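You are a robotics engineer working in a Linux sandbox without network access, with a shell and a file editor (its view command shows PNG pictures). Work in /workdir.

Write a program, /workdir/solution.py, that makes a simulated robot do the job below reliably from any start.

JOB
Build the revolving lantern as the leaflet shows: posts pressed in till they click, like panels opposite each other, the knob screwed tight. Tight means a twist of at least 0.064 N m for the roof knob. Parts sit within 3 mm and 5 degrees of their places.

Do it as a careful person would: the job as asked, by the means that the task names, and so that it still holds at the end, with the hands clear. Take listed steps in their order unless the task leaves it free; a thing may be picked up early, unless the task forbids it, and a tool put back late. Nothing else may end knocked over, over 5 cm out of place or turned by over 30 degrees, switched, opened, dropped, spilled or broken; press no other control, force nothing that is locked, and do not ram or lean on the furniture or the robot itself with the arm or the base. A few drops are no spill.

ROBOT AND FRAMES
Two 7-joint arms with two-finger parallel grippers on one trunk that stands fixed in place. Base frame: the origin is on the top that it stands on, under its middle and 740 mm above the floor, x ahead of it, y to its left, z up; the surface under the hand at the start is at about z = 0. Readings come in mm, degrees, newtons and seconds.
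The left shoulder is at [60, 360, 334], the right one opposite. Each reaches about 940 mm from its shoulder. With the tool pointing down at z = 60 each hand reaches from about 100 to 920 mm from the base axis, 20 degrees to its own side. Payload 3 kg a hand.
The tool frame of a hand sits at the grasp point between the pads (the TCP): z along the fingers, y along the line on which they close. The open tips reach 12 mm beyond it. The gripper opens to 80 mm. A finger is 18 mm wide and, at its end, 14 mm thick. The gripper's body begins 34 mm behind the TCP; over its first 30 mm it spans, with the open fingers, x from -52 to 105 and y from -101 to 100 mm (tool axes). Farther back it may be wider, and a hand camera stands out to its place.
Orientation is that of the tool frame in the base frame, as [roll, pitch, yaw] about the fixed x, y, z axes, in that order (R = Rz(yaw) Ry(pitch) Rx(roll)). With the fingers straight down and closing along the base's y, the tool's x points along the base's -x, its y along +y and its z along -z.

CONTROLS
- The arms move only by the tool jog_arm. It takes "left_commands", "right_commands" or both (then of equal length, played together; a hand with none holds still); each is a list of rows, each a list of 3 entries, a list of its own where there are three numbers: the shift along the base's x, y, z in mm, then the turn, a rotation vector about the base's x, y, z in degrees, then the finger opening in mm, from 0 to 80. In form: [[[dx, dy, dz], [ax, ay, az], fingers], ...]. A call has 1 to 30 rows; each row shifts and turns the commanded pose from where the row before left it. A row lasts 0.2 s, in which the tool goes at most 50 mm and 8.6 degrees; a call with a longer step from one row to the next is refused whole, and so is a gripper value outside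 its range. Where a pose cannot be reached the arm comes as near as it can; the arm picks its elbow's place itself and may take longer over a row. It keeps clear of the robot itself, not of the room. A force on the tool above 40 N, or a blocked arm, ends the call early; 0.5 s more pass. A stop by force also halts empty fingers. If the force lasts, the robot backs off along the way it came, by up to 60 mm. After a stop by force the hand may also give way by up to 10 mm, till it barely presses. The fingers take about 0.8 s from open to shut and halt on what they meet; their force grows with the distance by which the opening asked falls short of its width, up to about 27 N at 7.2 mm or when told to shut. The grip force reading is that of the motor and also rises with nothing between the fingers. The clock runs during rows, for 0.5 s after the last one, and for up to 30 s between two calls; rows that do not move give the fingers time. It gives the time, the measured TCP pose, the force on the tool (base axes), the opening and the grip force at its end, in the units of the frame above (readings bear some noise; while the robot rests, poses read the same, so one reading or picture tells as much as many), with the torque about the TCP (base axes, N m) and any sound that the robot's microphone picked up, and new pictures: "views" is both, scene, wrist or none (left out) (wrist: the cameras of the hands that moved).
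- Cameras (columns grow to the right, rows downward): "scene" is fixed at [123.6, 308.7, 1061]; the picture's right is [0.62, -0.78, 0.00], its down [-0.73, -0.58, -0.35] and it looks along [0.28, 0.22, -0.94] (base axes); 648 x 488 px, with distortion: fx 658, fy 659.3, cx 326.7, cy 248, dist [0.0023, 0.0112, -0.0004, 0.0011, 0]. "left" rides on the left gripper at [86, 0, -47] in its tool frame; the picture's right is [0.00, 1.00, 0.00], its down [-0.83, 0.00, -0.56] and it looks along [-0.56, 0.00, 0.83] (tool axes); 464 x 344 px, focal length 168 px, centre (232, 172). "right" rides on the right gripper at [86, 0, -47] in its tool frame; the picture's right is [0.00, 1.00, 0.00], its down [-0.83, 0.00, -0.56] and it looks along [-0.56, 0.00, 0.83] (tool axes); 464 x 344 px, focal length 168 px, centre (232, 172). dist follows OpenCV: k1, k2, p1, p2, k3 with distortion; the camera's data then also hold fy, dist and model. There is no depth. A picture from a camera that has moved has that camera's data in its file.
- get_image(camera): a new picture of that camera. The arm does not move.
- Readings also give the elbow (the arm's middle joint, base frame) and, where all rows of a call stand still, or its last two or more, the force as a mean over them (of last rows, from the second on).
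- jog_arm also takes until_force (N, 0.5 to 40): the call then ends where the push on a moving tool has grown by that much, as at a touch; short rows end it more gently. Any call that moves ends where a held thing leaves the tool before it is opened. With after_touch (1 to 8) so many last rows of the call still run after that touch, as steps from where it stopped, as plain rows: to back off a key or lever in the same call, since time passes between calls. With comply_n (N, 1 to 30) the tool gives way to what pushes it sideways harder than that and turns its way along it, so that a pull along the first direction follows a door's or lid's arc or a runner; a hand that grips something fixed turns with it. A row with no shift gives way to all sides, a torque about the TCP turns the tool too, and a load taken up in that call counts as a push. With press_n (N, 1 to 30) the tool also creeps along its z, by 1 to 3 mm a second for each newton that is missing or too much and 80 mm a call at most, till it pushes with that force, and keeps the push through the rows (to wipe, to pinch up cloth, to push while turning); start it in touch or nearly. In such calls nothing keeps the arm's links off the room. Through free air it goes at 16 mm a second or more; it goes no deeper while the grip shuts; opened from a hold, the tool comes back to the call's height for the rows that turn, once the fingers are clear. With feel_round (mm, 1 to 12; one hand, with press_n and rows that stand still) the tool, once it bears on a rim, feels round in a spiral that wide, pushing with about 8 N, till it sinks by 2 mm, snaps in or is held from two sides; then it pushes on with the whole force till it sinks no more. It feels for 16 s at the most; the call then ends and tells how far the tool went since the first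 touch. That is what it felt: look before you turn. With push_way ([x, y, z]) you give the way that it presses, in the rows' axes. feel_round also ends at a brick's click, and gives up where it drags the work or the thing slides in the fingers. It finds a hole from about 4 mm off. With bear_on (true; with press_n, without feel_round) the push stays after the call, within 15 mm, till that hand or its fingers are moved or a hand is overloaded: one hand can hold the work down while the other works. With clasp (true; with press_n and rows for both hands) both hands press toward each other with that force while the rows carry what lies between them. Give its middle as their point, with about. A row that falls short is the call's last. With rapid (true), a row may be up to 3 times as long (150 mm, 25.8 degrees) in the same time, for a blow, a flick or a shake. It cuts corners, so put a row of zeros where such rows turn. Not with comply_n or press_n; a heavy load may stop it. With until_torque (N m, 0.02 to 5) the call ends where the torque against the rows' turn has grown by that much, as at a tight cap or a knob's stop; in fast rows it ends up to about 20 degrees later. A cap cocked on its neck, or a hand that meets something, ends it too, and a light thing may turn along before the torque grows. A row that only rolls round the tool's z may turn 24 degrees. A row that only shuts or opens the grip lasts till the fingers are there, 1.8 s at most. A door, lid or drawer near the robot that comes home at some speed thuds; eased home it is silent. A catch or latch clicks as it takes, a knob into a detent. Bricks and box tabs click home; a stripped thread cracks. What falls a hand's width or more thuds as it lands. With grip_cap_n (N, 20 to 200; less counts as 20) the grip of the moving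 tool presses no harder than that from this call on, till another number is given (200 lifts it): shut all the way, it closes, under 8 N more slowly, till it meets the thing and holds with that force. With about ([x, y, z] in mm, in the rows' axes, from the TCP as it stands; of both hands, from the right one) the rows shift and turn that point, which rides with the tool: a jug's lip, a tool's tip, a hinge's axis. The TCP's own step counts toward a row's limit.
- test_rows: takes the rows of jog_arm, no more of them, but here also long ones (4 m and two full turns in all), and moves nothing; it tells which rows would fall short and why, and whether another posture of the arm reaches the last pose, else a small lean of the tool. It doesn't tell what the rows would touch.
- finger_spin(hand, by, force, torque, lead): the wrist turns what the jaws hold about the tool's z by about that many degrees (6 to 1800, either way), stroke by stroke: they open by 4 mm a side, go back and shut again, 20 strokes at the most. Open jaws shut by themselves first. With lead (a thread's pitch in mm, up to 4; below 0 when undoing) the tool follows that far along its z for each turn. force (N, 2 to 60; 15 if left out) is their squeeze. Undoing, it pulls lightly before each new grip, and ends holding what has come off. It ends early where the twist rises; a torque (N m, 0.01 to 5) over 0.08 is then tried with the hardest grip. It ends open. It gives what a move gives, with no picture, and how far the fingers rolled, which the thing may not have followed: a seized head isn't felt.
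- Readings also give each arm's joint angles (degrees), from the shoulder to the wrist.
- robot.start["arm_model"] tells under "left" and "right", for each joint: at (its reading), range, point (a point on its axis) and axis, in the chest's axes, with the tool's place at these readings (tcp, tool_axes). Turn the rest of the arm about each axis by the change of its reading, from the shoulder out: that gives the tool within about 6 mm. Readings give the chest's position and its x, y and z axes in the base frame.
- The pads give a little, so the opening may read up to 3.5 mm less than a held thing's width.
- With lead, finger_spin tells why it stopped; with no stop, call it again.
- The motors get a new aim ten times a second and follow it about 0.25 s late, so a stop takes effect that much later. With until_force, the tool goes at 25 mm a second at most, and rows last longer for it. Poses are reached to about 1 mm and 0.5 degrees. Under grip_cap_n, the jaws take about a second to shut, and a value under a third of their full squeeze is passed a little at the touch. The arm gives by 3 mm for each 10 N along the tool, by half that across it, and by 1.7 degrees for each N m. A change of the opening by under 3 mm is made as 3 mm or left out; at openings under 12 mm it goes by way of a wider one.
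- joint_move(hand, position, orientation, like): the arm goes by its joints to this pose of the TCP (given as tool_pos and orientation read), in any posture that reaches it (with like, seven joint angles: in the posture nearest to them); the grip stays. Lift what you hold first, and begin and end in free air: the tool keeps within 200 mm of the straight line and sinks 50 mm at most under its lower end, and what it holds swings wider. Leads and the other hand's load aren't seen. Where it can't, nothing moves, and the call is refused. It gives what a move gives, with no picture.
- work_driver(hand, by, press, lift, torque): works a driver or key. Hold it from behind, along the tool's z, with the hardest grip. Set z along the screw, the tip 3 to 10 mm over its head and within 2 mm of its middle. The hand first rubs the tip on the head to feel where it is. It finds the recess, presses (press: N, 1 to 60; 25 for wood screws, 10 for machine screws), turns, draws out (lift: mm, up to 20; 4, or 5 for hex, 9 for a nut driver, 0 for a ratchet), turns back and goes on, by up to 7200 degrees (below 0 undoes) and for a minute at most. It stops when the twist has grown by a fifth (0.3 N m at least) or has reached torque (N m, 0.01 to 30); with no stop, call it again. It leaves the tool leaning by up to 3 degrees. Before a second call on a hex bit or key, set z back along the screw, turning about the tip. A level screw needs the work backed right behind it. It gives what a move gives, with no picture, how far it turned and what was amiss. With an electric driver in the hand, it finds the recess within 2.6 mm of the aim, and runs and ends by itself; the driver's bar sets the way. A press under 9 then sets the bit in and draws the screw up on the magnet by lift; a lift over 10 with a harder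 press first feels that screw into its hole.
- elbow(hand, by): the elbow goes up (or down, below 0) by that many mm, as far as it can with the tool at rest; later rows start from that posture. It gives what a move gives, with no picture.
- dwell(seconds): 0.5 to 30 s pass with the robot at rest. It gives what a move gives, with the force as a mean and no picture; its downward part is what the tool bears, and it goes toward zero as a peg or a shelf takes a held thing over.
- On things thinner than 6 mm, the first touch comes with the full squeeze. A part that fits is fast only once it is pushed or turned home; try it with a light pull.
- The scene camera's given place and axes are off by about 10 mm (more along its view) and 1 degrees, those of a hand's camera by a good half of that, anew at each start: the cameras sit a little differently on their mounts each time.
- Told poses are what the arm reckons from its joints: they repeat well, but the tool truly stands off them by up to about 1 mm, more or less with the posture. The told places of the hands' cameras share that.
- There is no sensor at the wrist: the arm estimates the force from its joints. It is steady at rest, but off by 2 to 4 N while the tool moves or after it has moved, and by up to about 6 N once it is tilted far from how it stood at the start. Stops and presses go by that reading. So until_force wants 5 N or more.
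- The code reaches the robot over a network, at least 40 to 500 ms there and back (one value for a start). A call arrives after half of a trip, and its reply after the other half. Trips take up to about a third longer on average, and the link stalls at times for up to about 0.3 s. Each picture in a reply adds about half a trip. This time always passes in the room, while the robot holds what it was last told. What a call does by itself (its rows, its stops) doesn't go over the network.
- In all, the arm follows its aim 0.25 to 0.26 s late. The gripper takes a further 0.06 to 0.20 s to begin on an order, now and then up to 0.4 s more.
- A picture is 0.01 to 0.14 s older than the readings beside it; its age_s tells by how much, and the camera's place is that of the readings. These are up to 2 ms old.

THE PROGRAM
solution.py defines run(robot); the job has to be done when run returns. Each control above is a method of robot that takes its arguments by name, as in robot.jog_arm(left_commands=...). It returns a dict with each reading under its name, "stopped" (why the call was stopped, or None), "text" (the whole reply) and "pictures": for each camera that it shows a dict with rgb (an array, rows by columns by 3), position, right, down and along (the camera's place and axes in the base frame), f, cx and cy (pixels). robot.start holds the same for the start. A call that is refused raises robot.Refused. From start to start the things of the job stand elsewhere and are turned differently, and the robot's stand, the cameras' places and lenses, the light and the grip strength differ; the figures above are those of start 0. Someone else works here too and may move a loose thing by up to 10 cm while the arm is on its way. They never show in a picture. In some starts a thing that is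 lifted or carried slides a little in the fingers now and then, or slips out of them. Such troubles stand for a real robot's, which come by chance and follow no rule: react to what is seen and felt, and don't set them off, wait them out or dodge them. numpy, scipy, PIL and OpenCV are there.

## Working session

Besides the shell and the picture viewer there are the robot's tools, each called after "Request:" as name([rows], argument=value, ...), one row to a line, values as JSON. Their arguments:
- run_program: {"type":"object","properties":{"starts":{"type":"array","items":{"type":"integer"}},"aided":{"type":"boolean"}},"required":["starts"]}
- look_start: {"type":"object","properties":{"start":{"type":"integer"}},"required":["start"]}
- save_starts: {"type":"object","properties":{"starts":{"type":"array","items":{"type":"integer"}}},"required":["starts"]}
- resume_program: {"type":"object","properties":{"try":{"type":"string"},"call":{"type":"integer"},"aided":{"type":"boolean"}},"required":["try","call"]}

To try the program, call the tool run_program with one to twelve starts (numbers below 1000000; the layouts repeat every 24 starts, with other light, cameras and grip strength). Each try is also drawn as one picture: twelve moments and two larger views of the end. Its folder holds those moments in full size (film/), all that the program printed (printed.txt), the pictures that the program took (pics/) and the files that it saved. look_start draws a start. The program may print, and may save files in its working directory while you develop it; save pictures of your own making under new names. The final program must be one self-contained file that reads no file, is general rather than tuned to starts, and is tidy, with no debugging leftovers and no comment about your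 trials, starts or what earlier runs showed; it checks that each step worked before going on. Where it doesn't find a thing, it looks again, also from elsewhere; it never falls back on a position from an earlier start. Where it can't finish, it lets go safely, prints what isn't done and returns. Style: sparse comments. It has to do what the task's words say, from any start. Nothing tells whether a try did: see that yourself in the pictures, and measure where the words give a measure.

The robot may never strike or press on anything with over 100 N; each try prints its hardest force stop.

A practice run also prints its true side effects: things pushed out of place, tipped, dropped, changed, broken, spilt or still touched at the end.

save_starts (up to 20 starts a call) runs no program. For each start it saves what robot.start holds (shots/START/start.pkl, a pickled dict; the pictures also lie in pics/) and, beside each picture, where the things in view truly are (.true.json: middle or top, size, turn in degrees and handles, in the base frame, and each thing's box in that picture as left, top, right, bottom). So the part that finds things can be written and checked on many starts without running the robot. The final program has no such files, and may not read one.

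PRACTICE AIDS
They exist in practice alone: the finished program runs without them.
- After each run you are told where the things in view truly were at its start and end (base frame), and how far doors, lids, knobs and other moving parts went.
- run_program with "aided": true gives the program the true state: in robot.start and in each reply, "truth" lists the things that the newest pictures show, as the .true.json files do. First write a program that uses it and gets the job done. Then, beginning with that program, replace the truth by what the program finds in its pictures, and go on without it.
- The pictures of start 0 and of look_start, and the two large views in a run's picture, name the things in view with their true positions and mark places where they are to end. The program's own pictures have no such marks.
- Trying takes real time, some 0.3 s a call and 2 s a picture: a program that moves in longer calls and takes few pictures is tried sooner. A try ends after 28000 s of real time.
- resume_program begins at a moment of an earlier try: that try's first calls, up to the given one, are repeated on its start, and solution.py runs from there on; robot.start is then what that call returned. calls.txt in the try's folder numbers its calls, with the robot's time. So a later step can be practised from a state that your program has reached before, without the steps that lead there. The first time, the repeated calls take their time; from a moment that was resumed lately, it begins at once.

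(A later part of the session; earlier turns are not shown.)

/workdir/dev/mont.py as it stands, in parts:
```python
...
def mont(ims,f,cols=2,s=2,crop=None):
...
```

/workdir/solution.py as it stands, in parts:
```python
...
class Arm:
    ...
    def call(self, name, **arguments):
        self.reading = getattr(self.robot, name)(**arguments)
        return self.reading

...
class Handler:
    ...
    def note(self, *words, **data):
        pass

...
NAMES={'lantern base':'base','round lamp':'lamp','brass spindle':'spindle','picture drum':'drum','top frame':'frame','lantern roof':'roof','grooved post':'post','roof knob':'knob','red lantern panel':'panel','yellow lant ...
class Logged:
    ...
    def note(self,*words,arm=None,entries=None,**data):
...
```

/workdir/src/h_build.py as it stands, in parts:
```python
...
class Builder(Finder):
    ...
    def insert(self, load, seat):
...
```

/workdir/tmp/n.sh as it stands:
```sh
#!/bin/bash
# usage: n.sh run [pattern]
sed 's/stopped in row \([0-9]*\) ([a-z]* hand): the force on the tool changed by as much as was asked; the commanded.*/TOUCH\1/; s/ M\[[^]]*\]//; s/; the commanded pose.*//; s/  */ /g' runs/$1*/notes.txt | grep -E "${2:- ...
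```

Request:
run_program(starts=[22,3,1], aided=true)

```text
start 22: the program ran to its end; ended at 484 s after 328 calls; force stops 0; side effects: none; picture: runs/020_start22/film.png
truly, at the start (base frame, mm): lantern base middle [199.0, -163.0, 11.0], turned -6.0 degrees; red lantern panel middle [445.0, 248.0, 59.0], turned -77.0 degrees; yellow lantern panel middle [523.0, 266.0, 59.0], turned -77.0 degrees; red lantern panel middle [484.0, 257.0, 59.0], turned -77.0 degrees; yellow lantern panel middle [562.0, 274.0, 59.0], turned -77.0 degrees; round lamp middle [294.0, 300.0, 12.0], turned -159.0 degrees; brass spindle middle [162.0, 234.0, 56.0], turned -93.0 degrees; picture drum middle [481.0, -171.0, 29.0], turned 165.0 degrees; top frame middle [179.0, 65.0, 6.0], turned -37.0 degrees; lantern roof middle [430.0, 28.0, 36.0], turned -91.0 degrees; grooved post middle [342.0, 225.0, 75.0], turned -93.0 degrees; grooved post middle [297.0, 228.0, 75.0], turned -93.0 degrees; grooved post middle [252.0, 230.0, 75.0], turned -93.0 degrees; grooved post middle [207.0, 232.0, 75.0], turned -93.0 degrees; roof knob middle [226.0, 323.0, 13.0], turned -6.0 degrees; lantern leaflet middle [644.0, -36.0, 133.0], turned -93.0 degrees
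truly, at the end (base frame, mm): lantern base middle [199.0, -163.0, 11.0], turned -6.0 degrees; red lantern panel middle [445.0, 248.0, 59.0], turned -77.0 degrees; yellow lantern panel middle [523.0, 266.0, 59.0], turned -77.0 degrees; red lantern panel middle [484.0, 257.0, 59.0], turned -77.0 degrees; yellow lantern panel middle [562.0, 274.0, 59.0], turned -77.0 degrees; round lamp middle [198.0, -162.0, 26.0], turned 142.0 degrees; brass spindle middle [198.0, -162.0, 72.0], turned -27.0 degrees; picture drum middle [459.0, -70.0, 29.0], turned -173.0 degrees; top frame middle [179.0, 65.0, 6.0], turned -37.0 degrees; lantern roof middle [430.0, 28.0, 36.0], turned -90.0 degrees; grooved post middle [342.0, 225.0, 75.0], turned -93.0 degrees; grooved post middle [297.0, 228.0, 75.0], turned -93.0 degrees; grooved post middle [252.0, 230.0, 75.0], turned -93.0 degrees; grooved post middle [207.0, 232.0, 75.0], turned -93.0 degrees; roof knob middle [226.0, 323.0, 13.0], turned -6.0 degrees; bridge plate middle [305.0, -760.0, 6.0], turned 0.0 degrees

start 3: the program ran to its end; ended at 763 s after 492 calls; force stops 2, the hardest at 40 N; side effects: cm leaflet was pushed out of place; picture: runs/020_start3/film.png
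truly, at the start (base frame, mm): lantern base middle [241.0, -12.0, 11.0], turned -99.0 degrees; red lantern panel middle [375.0, 475.0, 59.0], turned -82.0 degrees; yellow lantern panel middle [454.0, 486.0, 59.0], turned -82.0 degrees; red lantern panel middle [415.0, 480.0, 59.0], turned -82.0 degrees; yellow lantern panel middle [494.0, 492.0, 59.0], turned -82.0 degrees; round lamp middle [162.0, 435.0, 12.0], turned -45.0 degrees; brass spindle middle [238.0, 353.0, 56.0], turned -89.0 degrees; picture drum middle [413.0, 24.0, 29.0], turned 158.0 degrees; top frame middle [210.0, 216.0, 6.0], turned 0.0 degrees; lantern roof middle [386.0, 194.0, 36.0], turned 174.0 degrees; grooved post middle [418.0, 357.0, 75.0], turned -89.0 degrees; grooved post middle [373.0, 356.0, 75.0], turned -89.0 degrees; grooved post middle [328.0, 355.0, 75.0], turned -89.0 degrees; grooved post middle [283.0, 354.0, 75.0], turned -89.0 degrees; roof knob middle [319.0, 421.0, 13.0], turned -117.0 degrees; lantern leaflet middle [629.0, 195.0, 133.0], turned -94.0 degrees
truly, at the end (base frame, mm): lantern base middle [243.0, -13.0, 11.0], turned -98.0 degrees; yellow lantern panel middle [236.0, -67.0, 76.0], turned 172.0 degrees; red lantern panel middle [190.0, -5.0, 76.0], turned -98.0 degrees; yellow lantern panel middle [251.0, 40.0, 76.0], turned 172.0 degrees; top frame middle [244.0, -13.0, 138.0], turned 82.0 degrees; lantern roof middle [244.0, -13.0, 172.0], turned 172.0 degrees; grooved post middle [182.0, -59.0, 78.0], turned 172.0 degrees; grooved post middle [289.0, -74.0, 78.0], turned 173.0 degrees; grooved post middle [304.0, 33.0, 78.0], turned -98.0 degrees; grooved post middle [197.0, 48.0, 78.0], turned 172.0 degrees; roof knob middle [309.0, 426.0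, 12.0], turned 156.0 degrees; lantern leaflet middle [517.0, 418.0, 133.0], turned -116.0 degrees; post holder middle [285.0, 382.0, 10.0], turned 107.0 degrees; panel holder middle [385.0, 521.0, 11.0], turned -50.0 degrees

start 1: the program ran to its end; ended at 1186 s after 479 calls; force stops 0; side effects: none; picture: runs/020_start1/film.png
truly, at the start (base frame, mm): lantern base middle [326.0, -86.0, 11.0], turned -101.0 degrees; red lantern panel middle [421.0, 395.0, 59.0], turned -94.0 degrees; yellow lantern panel middle [501.0, 390.0, 59.0], turned -94.0 degrees; red lantern panel middle [461.0, 392.0, 59.0], turned -94.0 degrees; yellow lantern panel middle [541.0, 387.0, 59.0], turned -94.0 degrees; round lamp middle [300.0, 362.0, 12.0], turned 163.0 degrees; brass spindle middle [261.0, 274.0, 56.0], turned -89.0 degrees; picture drum middle [493.0, -48.0, 29.0], turned 36.0 degrees; top frame middle [139.0, 59.0, 6.0], turned 178.0 degrees; lantern roof middle [447.0, 99.0, 36.0], turned -101.0 degrees; grooved post middle [441.0, 275.0, 75.0], turned -89.0 degrees; grooved post middle [396.0, 275.0, 75.0], turned -89.0 degrees; grooved post middle [351.0, 275.0, 75.0], turned -89.0 degrees; grooved post middle [306.0, 274.0, 75.0], turned -89.0 degrees; roof knob middle [325.0, 189.0, 13.0], turned -175.0 degrees; lantern leaflet middle [651.0, 8.0, 133.0], turned -88.0 degrees
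truly, at the end (base frame, mm): lantern base middle [324.0, -85.0, 11.0], turned -102.0 degrees; red lantern panel middle [377.0, -97.0, 76.0], turned -102.0 degrees; yellow lantern panel middle [335.0, -33.0, 76.0], turned -12.0 degrees; red lantern panel middle [272.0, -74.0, 76.0], turned -102.0 degrees; yellow lantern panel middle [313.0, -138.0, 76.0], turned 168.0 degrees; round lamp middle [325.0, -85.0, 26.0], turned -38.0 degrees; brass spindle middle [326.0, -82.0, 72.0], turned -88.0 degrees; picture drum middle [326.0, -81.0, 87.0], turned -146.0 degrees; top frame middle [325.0, -85.0, 138.0], turned 78.0 degrees; lantern roof middle [326.0, -86.0, 172.0], turned -102.0 degrees; grooved post middle [260.0, -127.0, 78.0], turned 168.0 degrees; grooved post middle [365.0, -149.0, 78.0], turned 167.0 degrees; grooved post middle [388.0, -44.0, 78.0], turned -102.0 degrees; grooved post middle [283.0, -21.0, 78.0], turned -102.0 degrees; roof knob middle [326.0, -86.0, 216.0], turned 42.0 degrees; bronze bush middle [305.0, -250.0, 11.0], turned -90.0 degrees
```

```bash
cd /workdir; tmp/n.sh 020_start22 . 200 | grep -v "^stock" | tail -52; echo ======; tmp/n.sh 020_start3 . 260 | tail -32
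```

```text
 err spindle [4.7 0.8 0.9] tilt 9 0.3
#38 lantern [ 0.4 -0.19 -0.19 0.01 -0.01 0.01] 0.99
off [-0.01 0.35 -0.52] [ 0.07 -0.27 -0.25]
#39 held spindle 0.78 1.49 1.64
 err spindle [4.5 0. 0.6] tilt 9 0.5
#40 lantern [-0.27 -0.04 -0.1 0.01 -0.01 0.03] 0.97
off [-0.37 -1.22 0.46] [-0.37 0.3 0.25]
in 24.28 l t339 [ 196.9 -161.1 129.8] F[ 0.2 -0.2 0.5] gap 2.6/37 TOUCH6
 truth lantern base [199.0, -163.0, 11.0] -6.00 0 [0.0, 22.0]
 truth brass spindle [202.0, -163.0, 72.0] -27.00 3 [20.0, 124.0]
#41 lantern [ 0.03 0.37 -0.04 0. -0. 0.11] 0.93
#42 leaning spindle [-0.07 -0.47 -0.06 0.48 4.2 0. ] 0.71
== left 0.00 tilt 4 yaw 35 [0. 0.] 
#43 leaning spindle [ 1.79 -0.94 -0.35 0.62 4.99 0. ] 0.96
#44 leaning spindle [ 2.06 -1.21 -0.6 0.39 4.75 0. ] 0.95
down [-0.16 0.42 0.06] l t362 [ 203.9 -164. 93.5] F[-0.4 -0.7 0.5] gap 25.7/0 
shut l t363 [ 203.9 -164. 93.4] F[-0.5 -0.9 0.6] gap 5.9/37 
 truth lantern base [199.0, -163.0, 11.0] -6.00 0 [0.0, 22.0]
 truth brass spindle [196.0, -164.0, 72.0] -27.00 3 [20.0, 124.0]
#45 lantern [ 1.28 -0.33 -0.43 0.01 -0. -0.05] 0.87
#46 leaning spindle [-0.46 -0.05 0.08 1.89 -0.8 0. ] 0.96
== left 0.00 tilt 2 yaw 35 [0. 0.] 
#47 leaning spindle [-0.39 0.02 0.07 2.47 -1.36 -0. ] 0.90
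#48 leaning spindle [-0.55 -0.11 -0.23 2.3 -1.13 0. ] 0.90
down [ 0.16 0.16 -0.63] l t384 [ 195.8 -165.1 94.3] F[-0.1 1.1 0.1] gap 26.0/0 
shut l t385 [ 195.9 -165.1 94.3] F[-0.1 1. 0.2] gap 5.9/37 
 truth lantern base [199.0, -163.0, 11.0] -6.00 0 [0.0, 22.0]
 truth brass spindle [198.0, -162.0, 72.0] -27.00 0 [20.0, 124.0]
#49 lantern [-0.06 -0. 0.05 0.01 -0.01 -0.03] 0.87
#50 leaning spindle [-0.14 -0.06 0.07 -0.44 0.87 -0. ] 0.80
== left 1.85 tilt 12 yaw 140 [0. 0.] 
#51 refit drum [-3.66 -0.02 -0.57 -0.01 -0.01 0.01] 0.86
#52 refit drum [ 0.3 -0.3 -0.79 -0.02 -0.02 0.01] 0.86
down [ 0.26 0.75 -0.45] l t403 [ 481.5 -170. 37.9] F[ 0.9 -1.1 0.9] gap 76.3/0 
shut l t405 [ 481.6 -170.1 38.2] F[0.4 0.1 1.3] gap 54.1/22 
LOST drum l t408 [ 481.6 -169.6 209.2] F[ 0.2 0.9 -1.9] gap 50.6/0 heard: thud | stopped in row 6 (left hand): the held thing left the tool
Lost: the drum is not in the fingers
search drum [] None
search drum [] None
EXC recent call last):
 File "solution.py", line 1794, in run
 try: d.survey(); d.compare(); d.build()
 ~~~~~~~^^
 File "solution.py", line 1722, in build
 self.install(self.loose("drum")[0], [flat(*self.fitted("lamp")[0].seat[:2, 3], 58)])
 ~~~~~~~~~~~~^^^^^^^^^^^^^^^^^^^^^^^^^^^^^^^^^^^^^^^^^^^^^^^^^^^^^^^^^^^^^^^^^^^^^^^^
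 File "solution.py", line 1604, in install
 self.find(thing)
 ~~~~~~~~~^^^^^^^
 File "solution.py", line 1464, in find
 raise Failed("the %s is not to be found" % thing.kind)
<run_path>.Failed: the drum is not to be found
======
#134 held roof 0.79 1.46 1.53
 err roof [ 0. -0.3 -0.8] tilt 0 0.1
#135 lantern [-0.08 0.07 -0.15 -0.02 0. -0.08] 0.91
off [-0.01 0.12 0.22] [0.05 0.1 0.52]
#136 held roof 0.81 1.50 1.53
 err roof [ 0.2 -0.3 -0.6] tilt 0 0.1
#137 lantern [ 0.02 0.13 -0.02 -0.01 0. -0.04] 0.81
off [0.06 0.11 0.44] [0.06 0.12 0.09]
in 135.03 r t701 [243.5 -13.4 190.4] F[ 0.7 -2.4 2. ] gap 22.1/30 TOUCH5
press 135.03 r t703 [243.7 -13.1 190.4] F[-1. -4.7 10.2] gap 22.1/30 
eased 135.83 r t704 [243.3 -13.6 191.2] F[ 0. -1. -0.7] gap 22.1/30 
 truth lantern base [243.0, -13.0, 11.0] -98.00 0 [0.0, 22.0]
 truth lantern roof [244.0, -13.0, 172.0] 172.00 0 [136.0, 208.0]
#138 lantern [ 0.64 -0.52 0.09 0.04 0.04 0.08] 0.92
#139 refit roof [ 0.18 -0.44 0.23 0. 0.01 -0.32] 0.98
seat roof 0.98 [-0.41 -0.24 0.23] [ 0.01 -0. -0.32]
search knob [[0.89, 0.87], [0.89, 0.86], [0.89, 0.86]] [323.13 438.05 12.87]
== right 7.35 tilt 22 yaw -102 [0. 0.] 
== stand 40.00 [348. 188. 18.82]
short r t763 [545.2 233.9 233.8] F[ 1.5 -2.5 1. ] gap 43.7/0 stopped in row 2 (right hand): the force on the tool passed its limit at 40 N (the readings are from after the stop)
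EXC e "solution.py", line 1283, in take
 load, grasp = self.seize(arm, thing, grasp, slant, top, opening), arm.tool
 ~~~~~~~~~~^^^^^^^^^^^^^^^^^^^^^^^^^^^^^^^^^^^^^^^^
 File "solution.py", line 1251, in seize
 self.travel(arm, above, 200)
 ~~~~~~~~~~~^^^^^^^^^^^^^^^^^
 File "solution.py", line 1048, in travel
 self.settle(arm, goal, look)
 ~~~~~~~~~~~^^^^^^^^^^^^^^^^^
 File "solution.py", line 1070, in settle
 raise Blocked("the %s hand could not get to %s" % (arm.hand, goal[:3, 3].round()))
<run_path>.Blocked: the right hand could not get to [321. 426. 190.]
```

```bash
cd /workdir && awk '/search knob/{f=1} f' runs/020_start1/notes.txt | sed 's/  */ /g' | cut -c1-420; grep -E "OFF|MISS|Lost|SLID|leaning|seat" runs/020_start1/notes.txt | cut -c1-150
```

```text
search knob [[0.92, 0.89], [0.92, 0.88]] [342.51 193.09 14.12]
== right 0.92 tilt 40 yaw 12 [0. 0.] 
== stand 22.00 [196. 100. 18.46]
#134 refit knob [-0.84 -0.36 -0.14 -0.58 2.73 -0.16] 0.86
#135 refit knob [ 0.02 -0.04 -0.47 -0.03 0.14 -0.17] 0.86
down [-0.12 0.25 -0.39] r t840 [329.8 189.9 15.5] F[-0.7 1. -0.3] M[-0.08, -0.05, -0.02] gap 43.5/0 
shut r t841 [329.9 189.9 15.6] F[-0.6 1. -0.1] M[-0.08, -0.05, -0.03] gap 25.4/28 
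set r t852 [196.6 100.1 19.2] F[-1.3 0.4 0.5] M[-0.1, -0.38, 0.02] gap 25.4/28 stopped in row 5 (right hand): the force on the tool changed by as much as was asked; the commanded pose now lies on the row's line, as far along as the tool got
search knob [[0.92, 0.85]] [205.28 93.66 0.51]
== right 0.85 tilt 0 yaw -110 [0. 0.] 
#136 refit knob [-0.51 0.16 -0.05 1.7 -1.32 -0. ] 0.86
#137 refit knob [ 0.24 -0.01 0.16 0.42 -0.04 0.23] 0.86
down [ 0.03 -0.3 -0.38] r t897 [205.3 93.7 14. ] F[-2.1 1.1 0.5] M[0.01, -0.42, 0.0] gap 44.3/0 
shut r t899 [205.2 93.6 14. ] F[-2.1 1. 0.6] M[0.0, -0.41, 0.01] gap 24.8/28 
== right 0.85 tilt 0 yaw -32 [0. 0.] 
#138 held knob 0.68 1.44 1.44
 err knob [-1.3 0.3 1.9] tilt 3 0.6
#139 lantern [-0.2 0.07 -0.31 -0.01 0.03 0. ] 0.92
#140 held knob 0.73 1.54 1.55
 err knob [-0. -0.3 1.4] tilt 3 1.3
#141 lantern [-0.24 0.16 0.13 -0.01 0.04 -0.02] 0.88
off [-0.19 -0.25 -0.64] [-1.28 -0.26 0.02]
#142 held knob 0.73 1.46 1.59
 err knob [-0.4 -0.1 1.1] tilt 2 1.3
#143 lantern [ 0.12 -0.1 -0.45 -0. 0.03 0.06] 0.89
off [-0. 1.04 -0.5 ] [ 0.64 -1.19 -0.04]
in 204.20 r t918 [325. -85.3 217. ] F[-2.8 -0.8 1. ] M[0.24, -0.47, 0.08] gap 24.8/28 stopped in row 4 (right hand): the force on the tool changed by as much as was asked; the commanded pose now lies on the row's line, as far along as the tool got
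spin 203.20 r t971 [325.2 -86.1 216. ] F[-1.6 2. -1.2] M[-0.21, -0.3, 0.07] gap 38.9/0 fingers rolled: 360.0 | strokes: 7
#144 lantern [ 0.08 0.29 0.2 -0.02 -0.01 -1.48] 0.90
 truth lantern base [324.0, -85.0, 11.0] -102.00 0 [0.0, 22.0]
 truth lantern roof [324.0, -86.0, 172.0] -104.00 0 [136.0, 208.0]
 truth roof knob [324.0, -86.0, 220.0] 34.00 0 [202.0, 238.0]
spin 201.12 r t1035 [326. -83.8 213.9] F[-2.4 0.6 -0.6] M[-0.05, -0.3, 0.01] gap 38.9/0 fingers rolled: 590.0 | strokes: 9
#145 lantern [-0.76 0.95 0.09 -0.08 -0.02 0.1 ] 0.81
 truth lantern base [324.0, -85.0, 11.0] -102.00 0 [0.0, 22.0]
 truth lantern roof [323.0, -85.0, 172.0] -102.00 0 [136.0, 208.0]
 truth roof knob [323.0, -85.0, 219.0] 162.00 0 [201.0, 237.0]
spin 200.30 r t1102 [325.1 -85.3 213.1] F[-1.2 1.1 -1.4] M[-0.12, -0.17, -0.06] gap 38.6/0 fingers rolled: 301.0 | strokes: 8
#146 lantern [ 0.37 0.8 0.5 -0. 0.01 -0.28] 0.94
 truth lantern base [324.0, -85.0, 11.0] -102.00 0 [0.0, 22.0]
 truth lantern roof [325.0, -85.0, 172.0] -103.00 0 [136.0, 208.0]
 truth roof knob [325.0, -85.0, 218.0] -161.00 0 [200.0, 236.0]
spin 198.90 r t1170 [325.5 -84.6 211.7] F[-1.1 -1. -0.2] M[0.11, -0.12, 0.03] gap 38.6/0 fingers rolled: 339.0 | strokes: 10
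#147 lantern [ 1.56 1.28 0.28 -0.01 -0. -1.47] 0.69
 truth lantern base [324.0, -85.0, 11.0] -102.00 0 [0.0, 22.0]
 truth lantern roof [325.0, -85.0, 172.0] -104.00 0 [136.0, 208.0]
 truth roof knob [325.0, -85.0, 217.0] -139.00 0 [199.0, 235.0]
spin 198.52 r t1182 [325.9 -85.8 211.3] F[-1.4 0.2 -1.4] M[0.02, -0.21, 0.07] gap 38.6/0 fingers rolled: 180.0 | strokes: 2
#148 lantern [ 1.24 0.21 0.68 0.01 0.04 -0.33] 0.75
 truth lantern base [324.0, -85.0, 11.0] -102.00 0 [0.0, 22.0]
 truth lantern roof [326.0, -86.0, 172.0] -102.00 0 [136.0, 208.0]
 truth roof knob [326.0, -86.0, 216.0] 42.00 0 [198.0, 234.0]
    OFF roof knob 7
seat lamp 0.91 [-0.7  -0.77  0.56] [-0.  0. -0.]
#22 leaning spindle [-0.05 -0.16  0.04 -0.29 -0.17 -0.  ] 0.89
SLID [-0.11  0.16 -0.02] [ 0.02 -0.55 -0.  ]
#32 leaning drum [-0.31 -0.21  0.77  0.14  0.11 -0.  ] 0.88
seat post 0.83 [ 0.1  -0.26 -0.16] [-0.13 -0.1   0.2 ]
seat post 0.86 [ 0.14 -0.15 -0.48] [-0.07 -0.31  0.27]
seat post 0.90 [-0.12 -0.12 -0.59] [-0.03 -0.28 -0.31]
seat post 0.90 [ 0.11 -0.03 -0.4 ] [-0.13  0.13  0.64]
#73 leaning drum [-0.09 -0.82  0.24 -0.12 -0.49 -0.  ] 0.87
seat panel 0.97 [-0.17  0.02  0.03] [-0.14 -0.45  0.21]
seat panel 1.00 [-0.17  0.15 -0.02] [ 0.21 -0.31 -0.22]
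SLID [ 0.07 -0.16  1.84] [ 0.38  0.06 -0.8 ]
seat panel 1.00 [-0.23 -0.63  0.01] [-0.79 -0.57 -0.2 ]
seat panel 1.00 [-0.13  0.89  0.02] [ 0.49 -0.11  0.12]
seat frame 0.89 [-0.32  0.1   0.02] [ 0.01 -0.04 -0.02]
seat roof 0.94 [-0.   -0.38  0.28] [-0.01  0.02  0.13]
```

```bash
cd /workdir && ls runs/020_start22 runs/020_start22/pics | tail -32 | tr '\n' ' '; for r in 020_start22 020_start3 020_start1; do stat -c '%y %n' runs/$r/notes.txt runs/$r/film.png; done; grep -n "finger_spin" runs/020_start1/calls.txt | head -3 | cut -c1-200; python3 - <<'E'
import sys,glob,cv2; sys.path.insert(0,'dev')
from mont import mont
F=sorted(glob.glob('runs/020_start22/pics/*.png'))[-8:-4]
mont([(f.split('/')[-1],cv2.imread(f)) for f in F],'tmp/a.png',2,1.6)
E
```

```text
288_left.json 288_left.png 294_left.json 294_left.png 301_left.json 301_left.png 305_left.json 305_left.png 306_left.json 306_left.png 312_left.json 312_left.png 319_left.json 319_left.png 320_left.json 320_left.png 330_left.json 330_left.png 334_left.json 334_left.png 338_left.json 338_left.png 347_right.json 347_right.png 351_right.json 351_right.png 360_left.json 360_left.png 363_left.json 363_left.png 366_left.json 366_left.png 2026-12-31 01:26:22.469531917 +0000 runs/020_start22/notes.txt
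1970-01-01 00:00:00.000000000 +0000 runs/020_start22/film.png
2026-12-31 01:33:29.483883542 +0000 runs/020_start3/notes.txt
1970-01-01 00:00:00.000000000 +0000 runs/020_start3/film.png
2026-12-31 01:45:02.270304151 +0000 runs/020_start1/notes.txt
1970-01-01 00:00:00.000000000 +0000 runs/020_start1/film.png
468:468 970.8 s finger_spin
470:470 1034.6 s finger_spin
472:472 1102.3 s finger_spin
```

View /workdir/tmp/a.png

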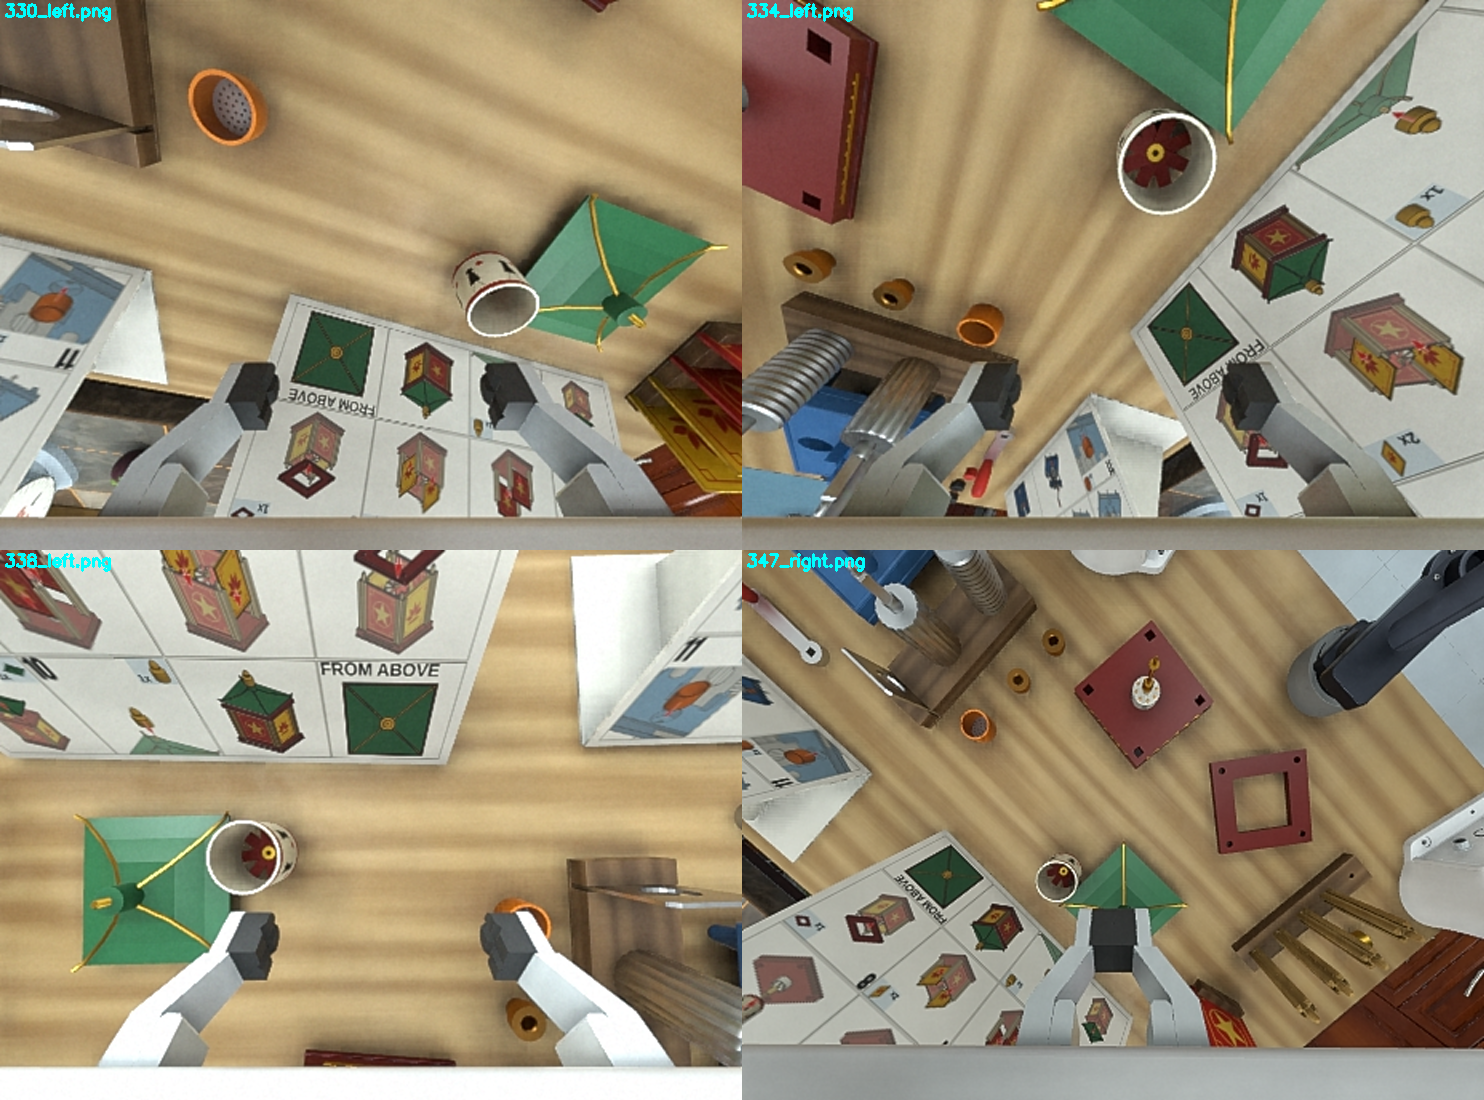

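```bash
cd /workdir && for f in runs/*/notes.txt; do n=$(grep -c "^shut" $f); l=$(grep -E "LOST|held thing left|FOUND|SLID \[" $f | grep -v "SLID \[ *-\?[01]\.[0-9]* *-\?[01]\.[0-9]* *-\?[01]\." | sed 's/ F\[.*gap/ gap/; s/  */ /g; s/stopped in row/row/; s/the held thing left the tool/LEFT/' | cut -c1-130); echo "$(basename $(dirname $f)) grips $n"; [ -n "$l" ] && echo "$l" | sed 's/^/     /'; done | grep -v "grips 0"
```

```text
010_start17 grips 13
011_start41 grips 2
012_start23 grips 13
     LOST roof l t688 [412.9 49.5 235.3] gap 0.0/28 heard: thud | row 6 (left hand): LEFT; the commanded pose is now the measured one
012_start6 grips 13
     LOST roof r t689 [421.4 88.4 226.4] gap 0.0/24 row 5 (right hand): LEFT; the commanded pose is now the measured one
013_start23 grips 10
     up 45 r t211 [455.8 100.3 189.8] gap 0.0/28 row 3 (right hand): LEFT; the commanded pose is now the measured one
     LOST roof r t211 [455.8 100.3 189.8] gap 0.0/28 row 3 (right hand): LEFT; the commanded pose is now the measured one
013_start6 grips 10
     up 45 l t289 [426.5 94.3 231.7] gap 0.0/30 heard: thud | row 5 (left hand): LEFT; the commanded pose is now the measured one
     LOST roof l t289 [426.5 94.3 231.7] gap 0.0/30 heard: thud | row 5 (left hand): LEFT; the commanded pose is now the measured one
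014_start12 grips 14
     LOST spindle l t152 [250.7 564.2 130.9] gap 3.0/32 
     FOUND spindle [255.0, 561.0, 56.0] -97.00 7 [3.0, 109.0] was [249.28 565.29 0. ]
     SLID [ 3.25 -0.22 -3.21] [-0.56 -3.58 0.12]
     SLID [ 2.06 -0.18 -1.83] [-0.2 1.21 -1.22]
014_start20 grips 14
     SLID [-3.88 0.14 -0.9 ] [0.15 0.56 0.41]
     LOST post r t304 [301.3 267.7 145.8] gap 11.3/0 
     FOUND post [300.0, 268.0, 75.0] -91.00 0 [6.0, 143.0] was [301.72 267.29 0. ]
     SLID [ 1.48 0.11 11.73] [0.14 1.4 0.19]
     SLID [ 0.55 -0.11 2.6 ] [ 0.03 0.08 -1.93]
014_start30 grips 2
     LOST spindle r t165 [248.2 264.2 127.6] gap 0.0/18 row 5 (right hand): LEFT; the commanded pose is now the measured one
015_start14 grips 3
     SLID [ 1.93 0.01 -3.36] [-0.18 -9.99 0. ]
015_start3 grips 2
     LOST lamp l t106 [164.1 441.3 25.1] gap 0.0/22 
     FOUND lamp [144.0, 517.0, 12.0] -46.00 0 [0.0, 24.0] was [162.36 434.78 0. ]
017_start14 grips 15
     SLID [ 0.15 0.4 -2.54] [-0.28 1.87 -0.11]
     LOST knob l t649 [492.1 517.5 40.4] gap 0.0/17 
     FOUND knob [497.0, 511.0, 12.0] -17.00 97 [-8.0, 32.0] was [493.71 530.22 0. ]
017_start22 grips 1
     SLID [ 2.77 0.17 -2.08] [ 0.08 -1.89 -0.02]
017_start3 grips 8
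     SLID [ 2.63 -0.17 0.6 ] [ 0.25 -2.82 -0.02]
     SLID [3.62 0.05 1.81] [ 0.39 5.54 -0.17]
     SLID [-0.4 -0.29 -3.91] [0.34 0.18 0.01]
     SLID [3.18 0.2 8.66] [ 0.8 6.11 -0.96]
     SLID [ 2.12 -0.05 -0.54] [ 0.1 3.51 -0.09]
     SLID [ 1.78 -0.05 -3.08] [ 0.88 2.78 -0.37]
     SLID [ 2.26 -0.13 -0.81] [ 0.26 0.62 -0.03]
     SLID [2.16 0.03 2.91] [ 0.43 -0.75 -0.24]
     SLID [ 1.98 -0.06 -2.42] [-0.52 -5.05 -0.01]
     SLID [ 0.74 -0.07 -2.18] [-1.08 -4.39 0.32]
     SLID [ 1.75 0.27 11.66] [-0.97 3.5 0.52]
     SLID [ 0.28 -0.05 -7.33] [ 0.64 -0.75 -0.34]
     SLID [ 1.38 -0.1 -2.97] [ 0.23 -1.7 -0.19]
017_start8 grips 12
     SLID [-2.07 0.01 2.09] [-0.56 -2.68 -0.11]
     SLID [ 1.4 0.12 -2.05] [0.95 2.58 0.23]
     SLID [-3.06 0.15 2.5 ] [-0.13 -0.96 -0.02]
     LOST post l t258 [439.2 471.5 254.1] gap 0.0/27 row 5 (left hand): LEFT; the commanded pose is now the measured one
     FOUND post [439.0, 471.0, 75.0] -94.00 0 [6.0, 143.0] was [439.62 470.78 0. ]
     FOUND panel [328.0, 587.0, 59.0] -96.00 5 [5.0, 113.0] was [325.94 585.79 4.9 ]
     SLID [-1.08 0.07 -2.69] [-0.05 5.35 0.67]
     FOUND panel [368.0, 583.0, 59.0] -98.00 5 [5.0, 113.0] was [370.6 581.19 5. ]
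     FOUND panel [368.0, 583.0, 59.0] -98.00 5 [5.0, 113.0] was [374.66 585.51 5. ]
     SLID [ 3.78 0.05 -0.58] [0.31 3.33 0.58]
     SLID [ 2.31 0.05 -0.74] [-0.07 1.68 -0.07]
     SLID [-0.89 -0.09 -2.62] [0.03 0.17 0.08]
     SLID [ 0.49 0.02 -3.31] [-0.13 -4.39 -0.03]
     SLID [-0.28 0.01 3.12] [-0.06 4.97 0.03]
018_start14 grips 16
     FOUND knob [406.0, 415.0, 12.0] -149.00 97 [-5.0, 29.0] was [408.21 433.1 13.06]
     FOUND knob [406.0, 415.0, 12.0] -149.00 97 [-5.0, 29.0] was [421.43 424.27 13. ]
     FOUND knob [406.0, 415.0, 12.0] -149.00 97 [-5.0, 29.0] was [421.43 424.27 13. ]
     FOUND knob [406.0, 415.0, 12.0] -149.00 97 [-5.0, 29.0] was [421.43 424.27 13. ]
     FOUND knob [406.0, 415.0, 12.0] -149.00 97 [-5.0, 29.0] was [421.43 424.27 13. ]
     FOUND knob [406.0, 415.0, 12.0] -149.00 97 [-5.0, 29.0] was [421.43 424.27 13. ]
     FOUND knob [406.0, 415.0, 12.0] -149.00 97 [-5.0, 29.0] was [421.43 424.27 13. ]
     FOUND knob [406.0, 415.0, 12.0] -149.00 97 [-5.0, 29.0] was [421.43 424.27 13. ]
     FOUND knob [406.0, 415.0, 12.0] -149.00 97 [-5.0, 29.0] was [421.43 424.27 13. ]
018_start22 grips 1
018_start3 grips 14
     FOUND knob [347.0, 190.0, 12.0] 58.00 97 [-5.0, 29.0] was [327.81 187.57 12.75]
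     FOUND knob [347.0, 190.0, 12.0] 58.00 97 [-5.0, 29.0] was [337.46 174.74 13. ]
     FOUND knob [347.0, 190.0, 12.0] 58.00 97 [-5.0, 29.0] was [337.46 174.74 13. ]
     FOUND knob [347.0, 190.0, 12.0] 58.00 97 [-5.0, 29.0] was [337.46 174.74 13. ]
     FOUND knob [347.0, 190.0, 12.0] 58.00 97 [-5.0, 29.0] was [337.46 174.74 13. ]
     FOUND knob [347.0, 190.0, 12.0] 58.00 97 [-5.0, 29.0] was [337.46 174.74 13. ]
     FOUND knob [347.0, 190.0, 12.0] 58.00 97 [-5.0, 29.0] was [337.46 174.74 13. ]
     FOUND knob [347.0, 190.0, 12.0] 58.00 97 [-5.0, 29.0] was [337.46 174.74 13. ]
     FOUND knob [347.0, 190.0, 12.0] 58.00 97 [-5.0, 29.0] was [337.46 174.74 13. ]
020_start1 grips 15
020_start22 grips 6
     SLID [ 1.38 -0.28 -4.77] [-0.12 6.37 -0.23]
     SLID [-2.54 -0.36 1.69] [-0.25 0.13 -0.35]
     SLID [-1.64 -0.05 3.12] [-0.23 -0.88 -0.27]
     LOST drum l t408 [ 481.6 -169.6 209.2] gap 50.6/0 heard: thud | row 6 (left hand): LEFT; the commanded pose is now the measured on
020_start3 grips 14
```

```bash
cd /workdir && sed -n 460,469p runs/020_start1/calls.txt; cat > dev/e13.py <<'E'
def run(robot):
    d=Logged(); arm=Arm(robot,'right')
    def tr():
        T={}
        for c in ('scene','right'):
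            for t in robot.get_image(camera=c).get('truth',[]): T[t['name']]=t
        d.note('   ',' | '.join('%s %s %.0f %s'%(NAMES[n],t['centre'],t['yaw'],t['tilt']) for n,t in T.items() if NAMES.get(n) in ('base','spindle','drum','roof','knob')))
    tr()
    for k in range(7):
        r=arm.call('finger_spin',hand='right',by=1800,force=15,torque=0.1,lead=1.0)
        d.note('spin',[k for k in r if 'left' not in k and 'right' not in k] if not k else '',arm=arm); print(r['text'][-700:]); tr()
        if r['stopped'] or 'twist' in r['text']: break
E
cat src/[a-e]_*.py dev/dlib.py dev/e13.py > solution.py
```

```text
460 903.2 s test_rows
461 903.5 s test_rows
462 906.6 s jog_arm
463 907.9 s elbow
464 909.3 s jog_arm
465 912.9 s jog_arm
466 915.1 s jog_arm
467 917.5 s jog_arm
468 970.8 s finger_spin
469 971.8 s jog_arm
```

Request:
resume_program(try="020_start1", call=467, aided=true)

```text
start 1: the program ran to its end; ended at 1075 s after 11 calls; force stops 0; side effects: none; picture: runs/021_start1/film.png
truly, at the start (base frame, mm): lantern base middle [326.0, -86.0, 11.0], turned -101.0 degrees; red lantern panel middle [421.0, 395.0, 59.0], turned -94.0 degrees; yellow lantern panel middle [501.0, 390.0, 59.0], turned -94.0 degrees; red lantern panel middle [461.0, 392.0, 59.0], turned -94.0 degrees; yellow lantern panel middle [541.0, 387.0, 59.0], turned -94.0 degrees; round lamp middle [300.0, 362.0, 12.0], turned 163.0 degrees; brass spindle middle [261.0, 274.0, 56.0], turned -89.0 degrees; picture drum middle [493.0, -48.0, 29.0], turned 36.0 degrees; top frame middle [139.0, 59.0, 6.0], turned 178.0 degrees; lantern roof middle [447.0, 99.0, 36.0], turned -101.0 degrees; grooved post middle [441.0, 275.0, 75.0], turned -89.0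 degrees; grooved post middle [396.0, 275.0, 75.0], turned -89.0 degrees; grooved post middle [351.0, 275.0, 75.0], turned -89.0 degrees; grooved post middle [306.0, 274.0, 75.0], turned -89.0 degrees; roof knob middle [325.0, 189.0, 13.0], turned -175.0 degrees; lantern leaflet middle [651.0, 8.0, 133.0], turned -88.0 degrees
truly, at the end (base frame, mm): lantern base middle [324.0, -85.0, 11.0], turned -102.0 degrees; red lantern panel middle [377.0, -97.0, 76.0], turned -102.0 degrees; yellow lantern panel middle [335.0, -33.0, 76.0], turned -12.0 degrees; red lantern panel middle [271.0, -74.0, 76.0], turned -102.0 degrees; yellow lantern panel middle [313.0, -138.0, 76.0], turned 168.0 degrees; top frame middle [324.0, -86.0, 138.0], turned 77.0 degrees; lantern roof middle [324.0, -86.0, 172.0], turned -101.0 degrees; grooved post middle [260.0, -127.0, 78.0], turned 168.0 degrees; grooved post middle [365.0, -150.0, 78.0], turned 167.0 degrees; grooved post middle [389.0, -44.0, 78.0], turned -102.0 degrees; grooved post middle [283.0, -21.0, 78.0], turned -103.0 degrees; roof knob middle [324.0, -86.0, 215.0], turned 48.0 degrees; bronze bush middle [305.0, -250.0, 11.0], turned -90.0 degrees; juice strainer middle [390.0, -250.0, 13.0], turned -90.0 degrees; fluted roller middle [345.0, -345.0, 81.0], turned -90.0 degrees; ringed roller middle [255.0, -345.0, 70.0], turned -90.0 degrees
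 [-0.3, 0.7, -1.0]
left_mean force: [-0.15, 0.63, -1.09]
left_moment: [-0.01, 0.0, 0.01]
left_finger_gap: 17.0
left_grasp_force: 0.1
left_joint angles: [-102.9, 11.2, -56.1, 103.5, 6.5, 100.2, -6.4]
left_elbow: [-30.9, 447.9, 635.1]
right_tool_pos: [325.5, -87.0, 214.0]
right_orientation: [-179.1, 0.7, 87.0]
right_wrist_force: [-1.3, -1.1, -0.9]
right_mean force: [-1.27, -1.17, -0.98]
right_moment: [0.1, -0.25, 0.04]
right_finger_gap: 38.9
right_grasp_force: 0.0
right_joint angles: [-0.4, -25.2, 48.9, 155.6, 26.8, 46.0, 118.9]
right_elbow: [-25.0, -296.9, 642.9]
chest position: [0.2, 0.0, 333.9]
chest axes: [[1.0, 0.0, 0.0], [0.0, 1.0, 0.0], [0.0, 0.0, 1.0]]
fingers rolled: 1140.0
strokes: 7
-0.4, 0.9, -1.1]
left_mean force: [-0.43, 0.74, -1.04]
left_moment: [-0.05, -0.03, -0.02]
left_finger_gap: 17.0
left_grasp_force: 0.2
left_joint angles: [-102.9, 11.2, -56.1, 103.5, 6.5, 100.2, -6.4]
left_elbow: [-31.0, 449.1, 634.9]
right_tool_pos: [326.0, -85.6, 214.2]
right_orientation: [-179.0, 0.4, 86.5]
right_wrist_force: [-1.7, 0.2, -1.4]
right_mean force: [-1.93, 0.01, -1.17]
right_moment: [-0.03, -0.21, 0.01]
right_finger_gap: 38.9
right_grasp_force: 0.0
right_joint angles: [-1.2, -25.3, 49.6, 155.4, 27.6, 46.1, 118.9]
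right_elbow: [-24.9, -294.9, 642.9]
chest position: [0.2, 0.0, 333.9]
chest axes: [[1.0, 0.0, 0.0], [0.0, 1.0, 0.0], [0.0, 0.0, 1.0]]
fingers rolled: 900.0
strokes: 6
t_moment: [-0.04, -0.03, -0.02]
left_finger_gap: 17.0
left_grasp_force: 0.0
left_joint angles: [-102.9, 11.2, -56.1, 103.5, 6.5, 100.2, -6.4]
left_elbow: [-31.1, 448.1, 634.8]
right_tool_pos: [326.2, -85.1, 213.8]
right_orientation: [179.7, -0.9, -149.5]
right_wrist_force: [-1.2, 0.9, -1.6]
right_mean force: [-1.27, 0.8, -1.64]
right_moment: [-0.1, -0.14, 0.12]
right_finger_gap: 38.6
right_grasp_force: 0.1
right_joint angles: [21.8, -18.8, 25.3, 156.4, 12.7, 42.2, 5.9]
right_elbow: [18.0, -338.9, 657.1]
chest position: [0.2, 0.0, 333.9]
chest axes: [[1.0, 0.0, 0.0], [0.0, 1.0, 0.0], [0.0, 0.0, 1.0]]
fingers rolled: 111.0
strokes: 3
stopped: the twist at the wrist rose to the torque asked for
```

```bash
cd /workdir; sed 's/  */ /g' runs/021_start1/notes.txt | cut -c1-330
```

```text
 base [324.0, -85.0, 11.0] -102 0 | drum [328.0, -82.0, 87.0] -146 4 | roof [325.0, -86.0, 172.0] -102 0 | knob [325.0, -85.0, 221.0] 45 0
spin ['stopped', 'text', 'clock', 'chest position', 'chest axes', 'fingers rolled', 'strokes', 'truth', 'pictures'] r t986 [325.5 -87. 214. ] F[-1.3 -1.1 -0.9] M[0.1, -0.25, 0.04] gap 38.9/0 fingers rolled: 1140.0 | strokes: 7
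 base [324.0, -85.0, 11.0] -102 0 | roof [325.0, -86.0, 172.0] -103 0 | knob [325.0, -86.0, 218.0] -18 0
spin r t1049 [326. -85.6 214.2] F[-1.7 0.2 -1.4] M[-0.03, -0.21, 0.01] gap 38.9/0 fingers rolled: 900.0 | strokes: 6
 base [324.0, -85.0, 11.0] -102 0 | roof [325.0, -86.0, 172.0] -103 0 | knob [325.0, -86.0, 216.0] 163 0
spin r t1074 [326.2 -85.1 213.8] F[-1.2 0.9 -1.6] M[-0.1, -0.14, 0.12] gap 38.6/0 fingers rolled: 111.0 | strokes: 3 | stopped: the twist at the wrist rose to the torque asked for
 base [324.0, -85.0, 11.0] -102 0 | roof [324.0, -86.0, 172.0] -101 0 | knob [324.0, -86.0, 215.0] 48 0
```

```bash
cd /workdir && tmp/n.sh 020_start1 "^(in|press|eased|seat| truth lantern base)" 120 | sed 's/gap.*heard/heard/; s/ gap.*//; s/ truth lantern//' | awk '{printf "%s%s", $0, ($1=="seat"?"\n":" ; ")}' | sed 's/\[0.0, 22.0\]//; s/ t[0-9]* \[[^]]*\]//g' | cut -c1-260; cat > dev/e13.py <<'E'
def run(robot):
    d=Logged(); arm=Arm(robot,'right')
    def tr():
        T={}
        for c in ('right',):
            for t in robot.get_image(camera=c).get('truth',[]): T[t['name']]=t
        d.note('   ',' | '.join('%s %s %.0f %s'%(NAMES[n],t['centre'],t['yaw'],t['tilt']) for n,t in T.items() if NAMES.get(n) in ('base','spindle','drum','roof','knob')))
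    tr()
    for tq in (0.1,0.1,0.13,0.16,0.2,0.3):
        r=arm.call('finger_spin',hand='right',by=60,force=15,torque=tq,lead=1.0)
        d.note('spin',tq,arm=arm); tr()
E
cat src/[a-e]_*.py dev/dlib.py dev/e13.py > solution.py; tail -4 runs/021_start1/calls.txt
```

```text
in 16.43 r F[ 0.3 -0.1 1.9] ; press 16.43 r F[-1. -0.7 8. ] ; eased 16.43 r F[-0.1 0. 1.9] ;  base [326.0, -86.0, 11.0] -101.00 0  ; seat lamp 0.91 [-0.7 -0.77 0.56] [-0. 0. -0.]
in 21.03 r F[-1.1 -0.3 1.5] ;  base [326.0, -86.0, 11.0] -101.00 0  ; in 59.50 l F[-0.3 -1.3 1.8] ;  base [326.0, -86.0, 11.0] -101.00 0 [0.0, 22.0] ; in 10.48 r F[-0.6 0.1 -1.2] heard: snap | TOUCH6 ;  base [325.0, -86.0, 11.0] -101.00 0 [0.0, 22.0] ; seat po
in 9.93 r F[-0.3 0.4 -0.8] heard: snap | TOUCH6 ;  base [325.0, -85.0, 11.0] -101.00 0  ; seat post 0.86 [ 0.14 -0.15 -0.48] [-0.07 -0.31 0.27]
in 10.88 r F[-1.9 0.4 0. ] ; press 10.48 r F[-2.7 -0.6 15.7] ; eased 9.38 r F[-1.6 3.1 0.4] heard: snap ;  base [326.0, -86.0, 11.0] -102.00 0  ; seat post 0.90 [-0.12 -0.12 -0.59] [-0.03 -0.28 -0.31]
in 10.34 l F[ 0.2 -1. -2.4] heard: snap | TOUCH6 ;  base [325.0, -87.0, 11.0] -101.00 0  ; seat post 0.90 [ 0.11 -0.03 -0.4 ] [-0.13 0.13 0.64]
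 base [325.0, -87.0, 11.0] -101.00 0  ; in 25.23 l F[-1.9 -2.7 0.5] ; press 23.73 l F[-1.7 -3.4 5.9] ; eased 23.73 l F[-1.1 -3.2 0.5] ;  base [324.0, -85.0, 11.0] -102.00 0 [0.0, 22.0] ; seat panel 0.97 [-0.17 0.02 0.03] [-0.14 -0.45 0.21]
in 22.70 l F[ 0.3 -0.2 1.7] ; press 22.60 l F[-0.1 1.2 6. ] ; eased 22.70 l F[ 0.1 -1.3 0.2] ;  base [324.0, -85.0, 11.0] -102.00 0  ; seat panel 1.00 [-0.17 0.15 -0.02] [ 0.21 -0.31 -0.22]
in 22.37 l F[-0.5 -0.8 1.7] ; press 22.27 l F[-2.5 0.7 7.2] ; eased 22.37 l F[-0.9 0. 2. ] ;  base [324.0, -85.0, 11.0] -102.00 0  ; seat panel 1.00 [-0.23 -0.63 0.01] [-0.79 -0.57 -0.2 ]
in 23.01 l F[ 0.5 -0.1 1.1] ; press 22.90 l F[0. 1.2 7.4] ; eased 23.01 l F[0.8 0. 0.5] ;  base [324.0, -85.0, 11.0] -102.00 0  ; seat panel 1.00 [-0.13 0.89 0.02] [ 0.49 -0.11 0.12]
in 132.77 r F[-1.2 0.9 -1.2] ; press 132.58 r F[-1. 1.6 6.4] ; eased 132.77 r F[-0.5 1. -0.9] ;  base [324.0, -85.0, 11.0] -102.00 0  ; seat frame 0.89 [-0.32 0.1 0.02] [ 0.01 -0.04 -0.02]
in 137.04 r F[-1.9 2.1 0.7] ; press 137.04 r F[-0.9 2.5 7.3] ; eased 137.04 r F[-1.7 2.6 0.6] ;  base [324.0, -85.0, 11.0] -102.00 0  ; seat roof 0.94 [-0. -0.38 0.28] [-0.01 0.02 0.13]
in 204.20 r F[-2.8 -0.8 1. ] ;  base [324.0, -85.0, 11.0] -102.00 0  ;  base [324.0, -85.0, 11.0] -102.00 0 [0.0, 22.0] ;  base [324.0, -85.0, 11.0] -102.00 0 [0.0, 22.0] ;  base [324.0, -85.0, 11.0] -102.00 0 [0.0, 22.0] ;  base [324.0, -85.0, 11.0] -102.00 0
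475 1049.7 s get_image
476 1073.9 s finger_spin
477 1074.2 s get_image
478 1074.7 s get_image
```

```bash
cd /workdir && cat > dev/e13.py <<'E'
def run(robot):
    d=Logged(); arm=Arm(robot,'right')
    def tr():
        T={}
        for c in ('right',):
            for t in robot.get_image(camera=c).get('truth',[]): T[t['name']]=t
        d.note('   ',' | '.join('%s %s %.0f %s'%(NAMES[n],t['centre'],t['yaw'],t['tilt']) for n,t in T.items() if NAMES.get(n) in ('base','roof','knob')))
    for k in range(5):
        r=arm.call('finger_spin',hand='right',by=1800,force=15,torque=0.1,lead=1.0)
        d.note('spin',arm=arm)
        if r['stopped']: break
    tr()
    for tq in (0.1,0.1,0.13,0.16,0.2,0.3):
        r=arm.call('finger_spin',hand='right',by=60,force=15,torque=tq,lead=1.0)
        d.note('spin',tq,arm=arm); tr()
E
cat src/[a-e]_*.py dev/dlib.py dev/e13.py > solution.py
```

```text
(no output)
```

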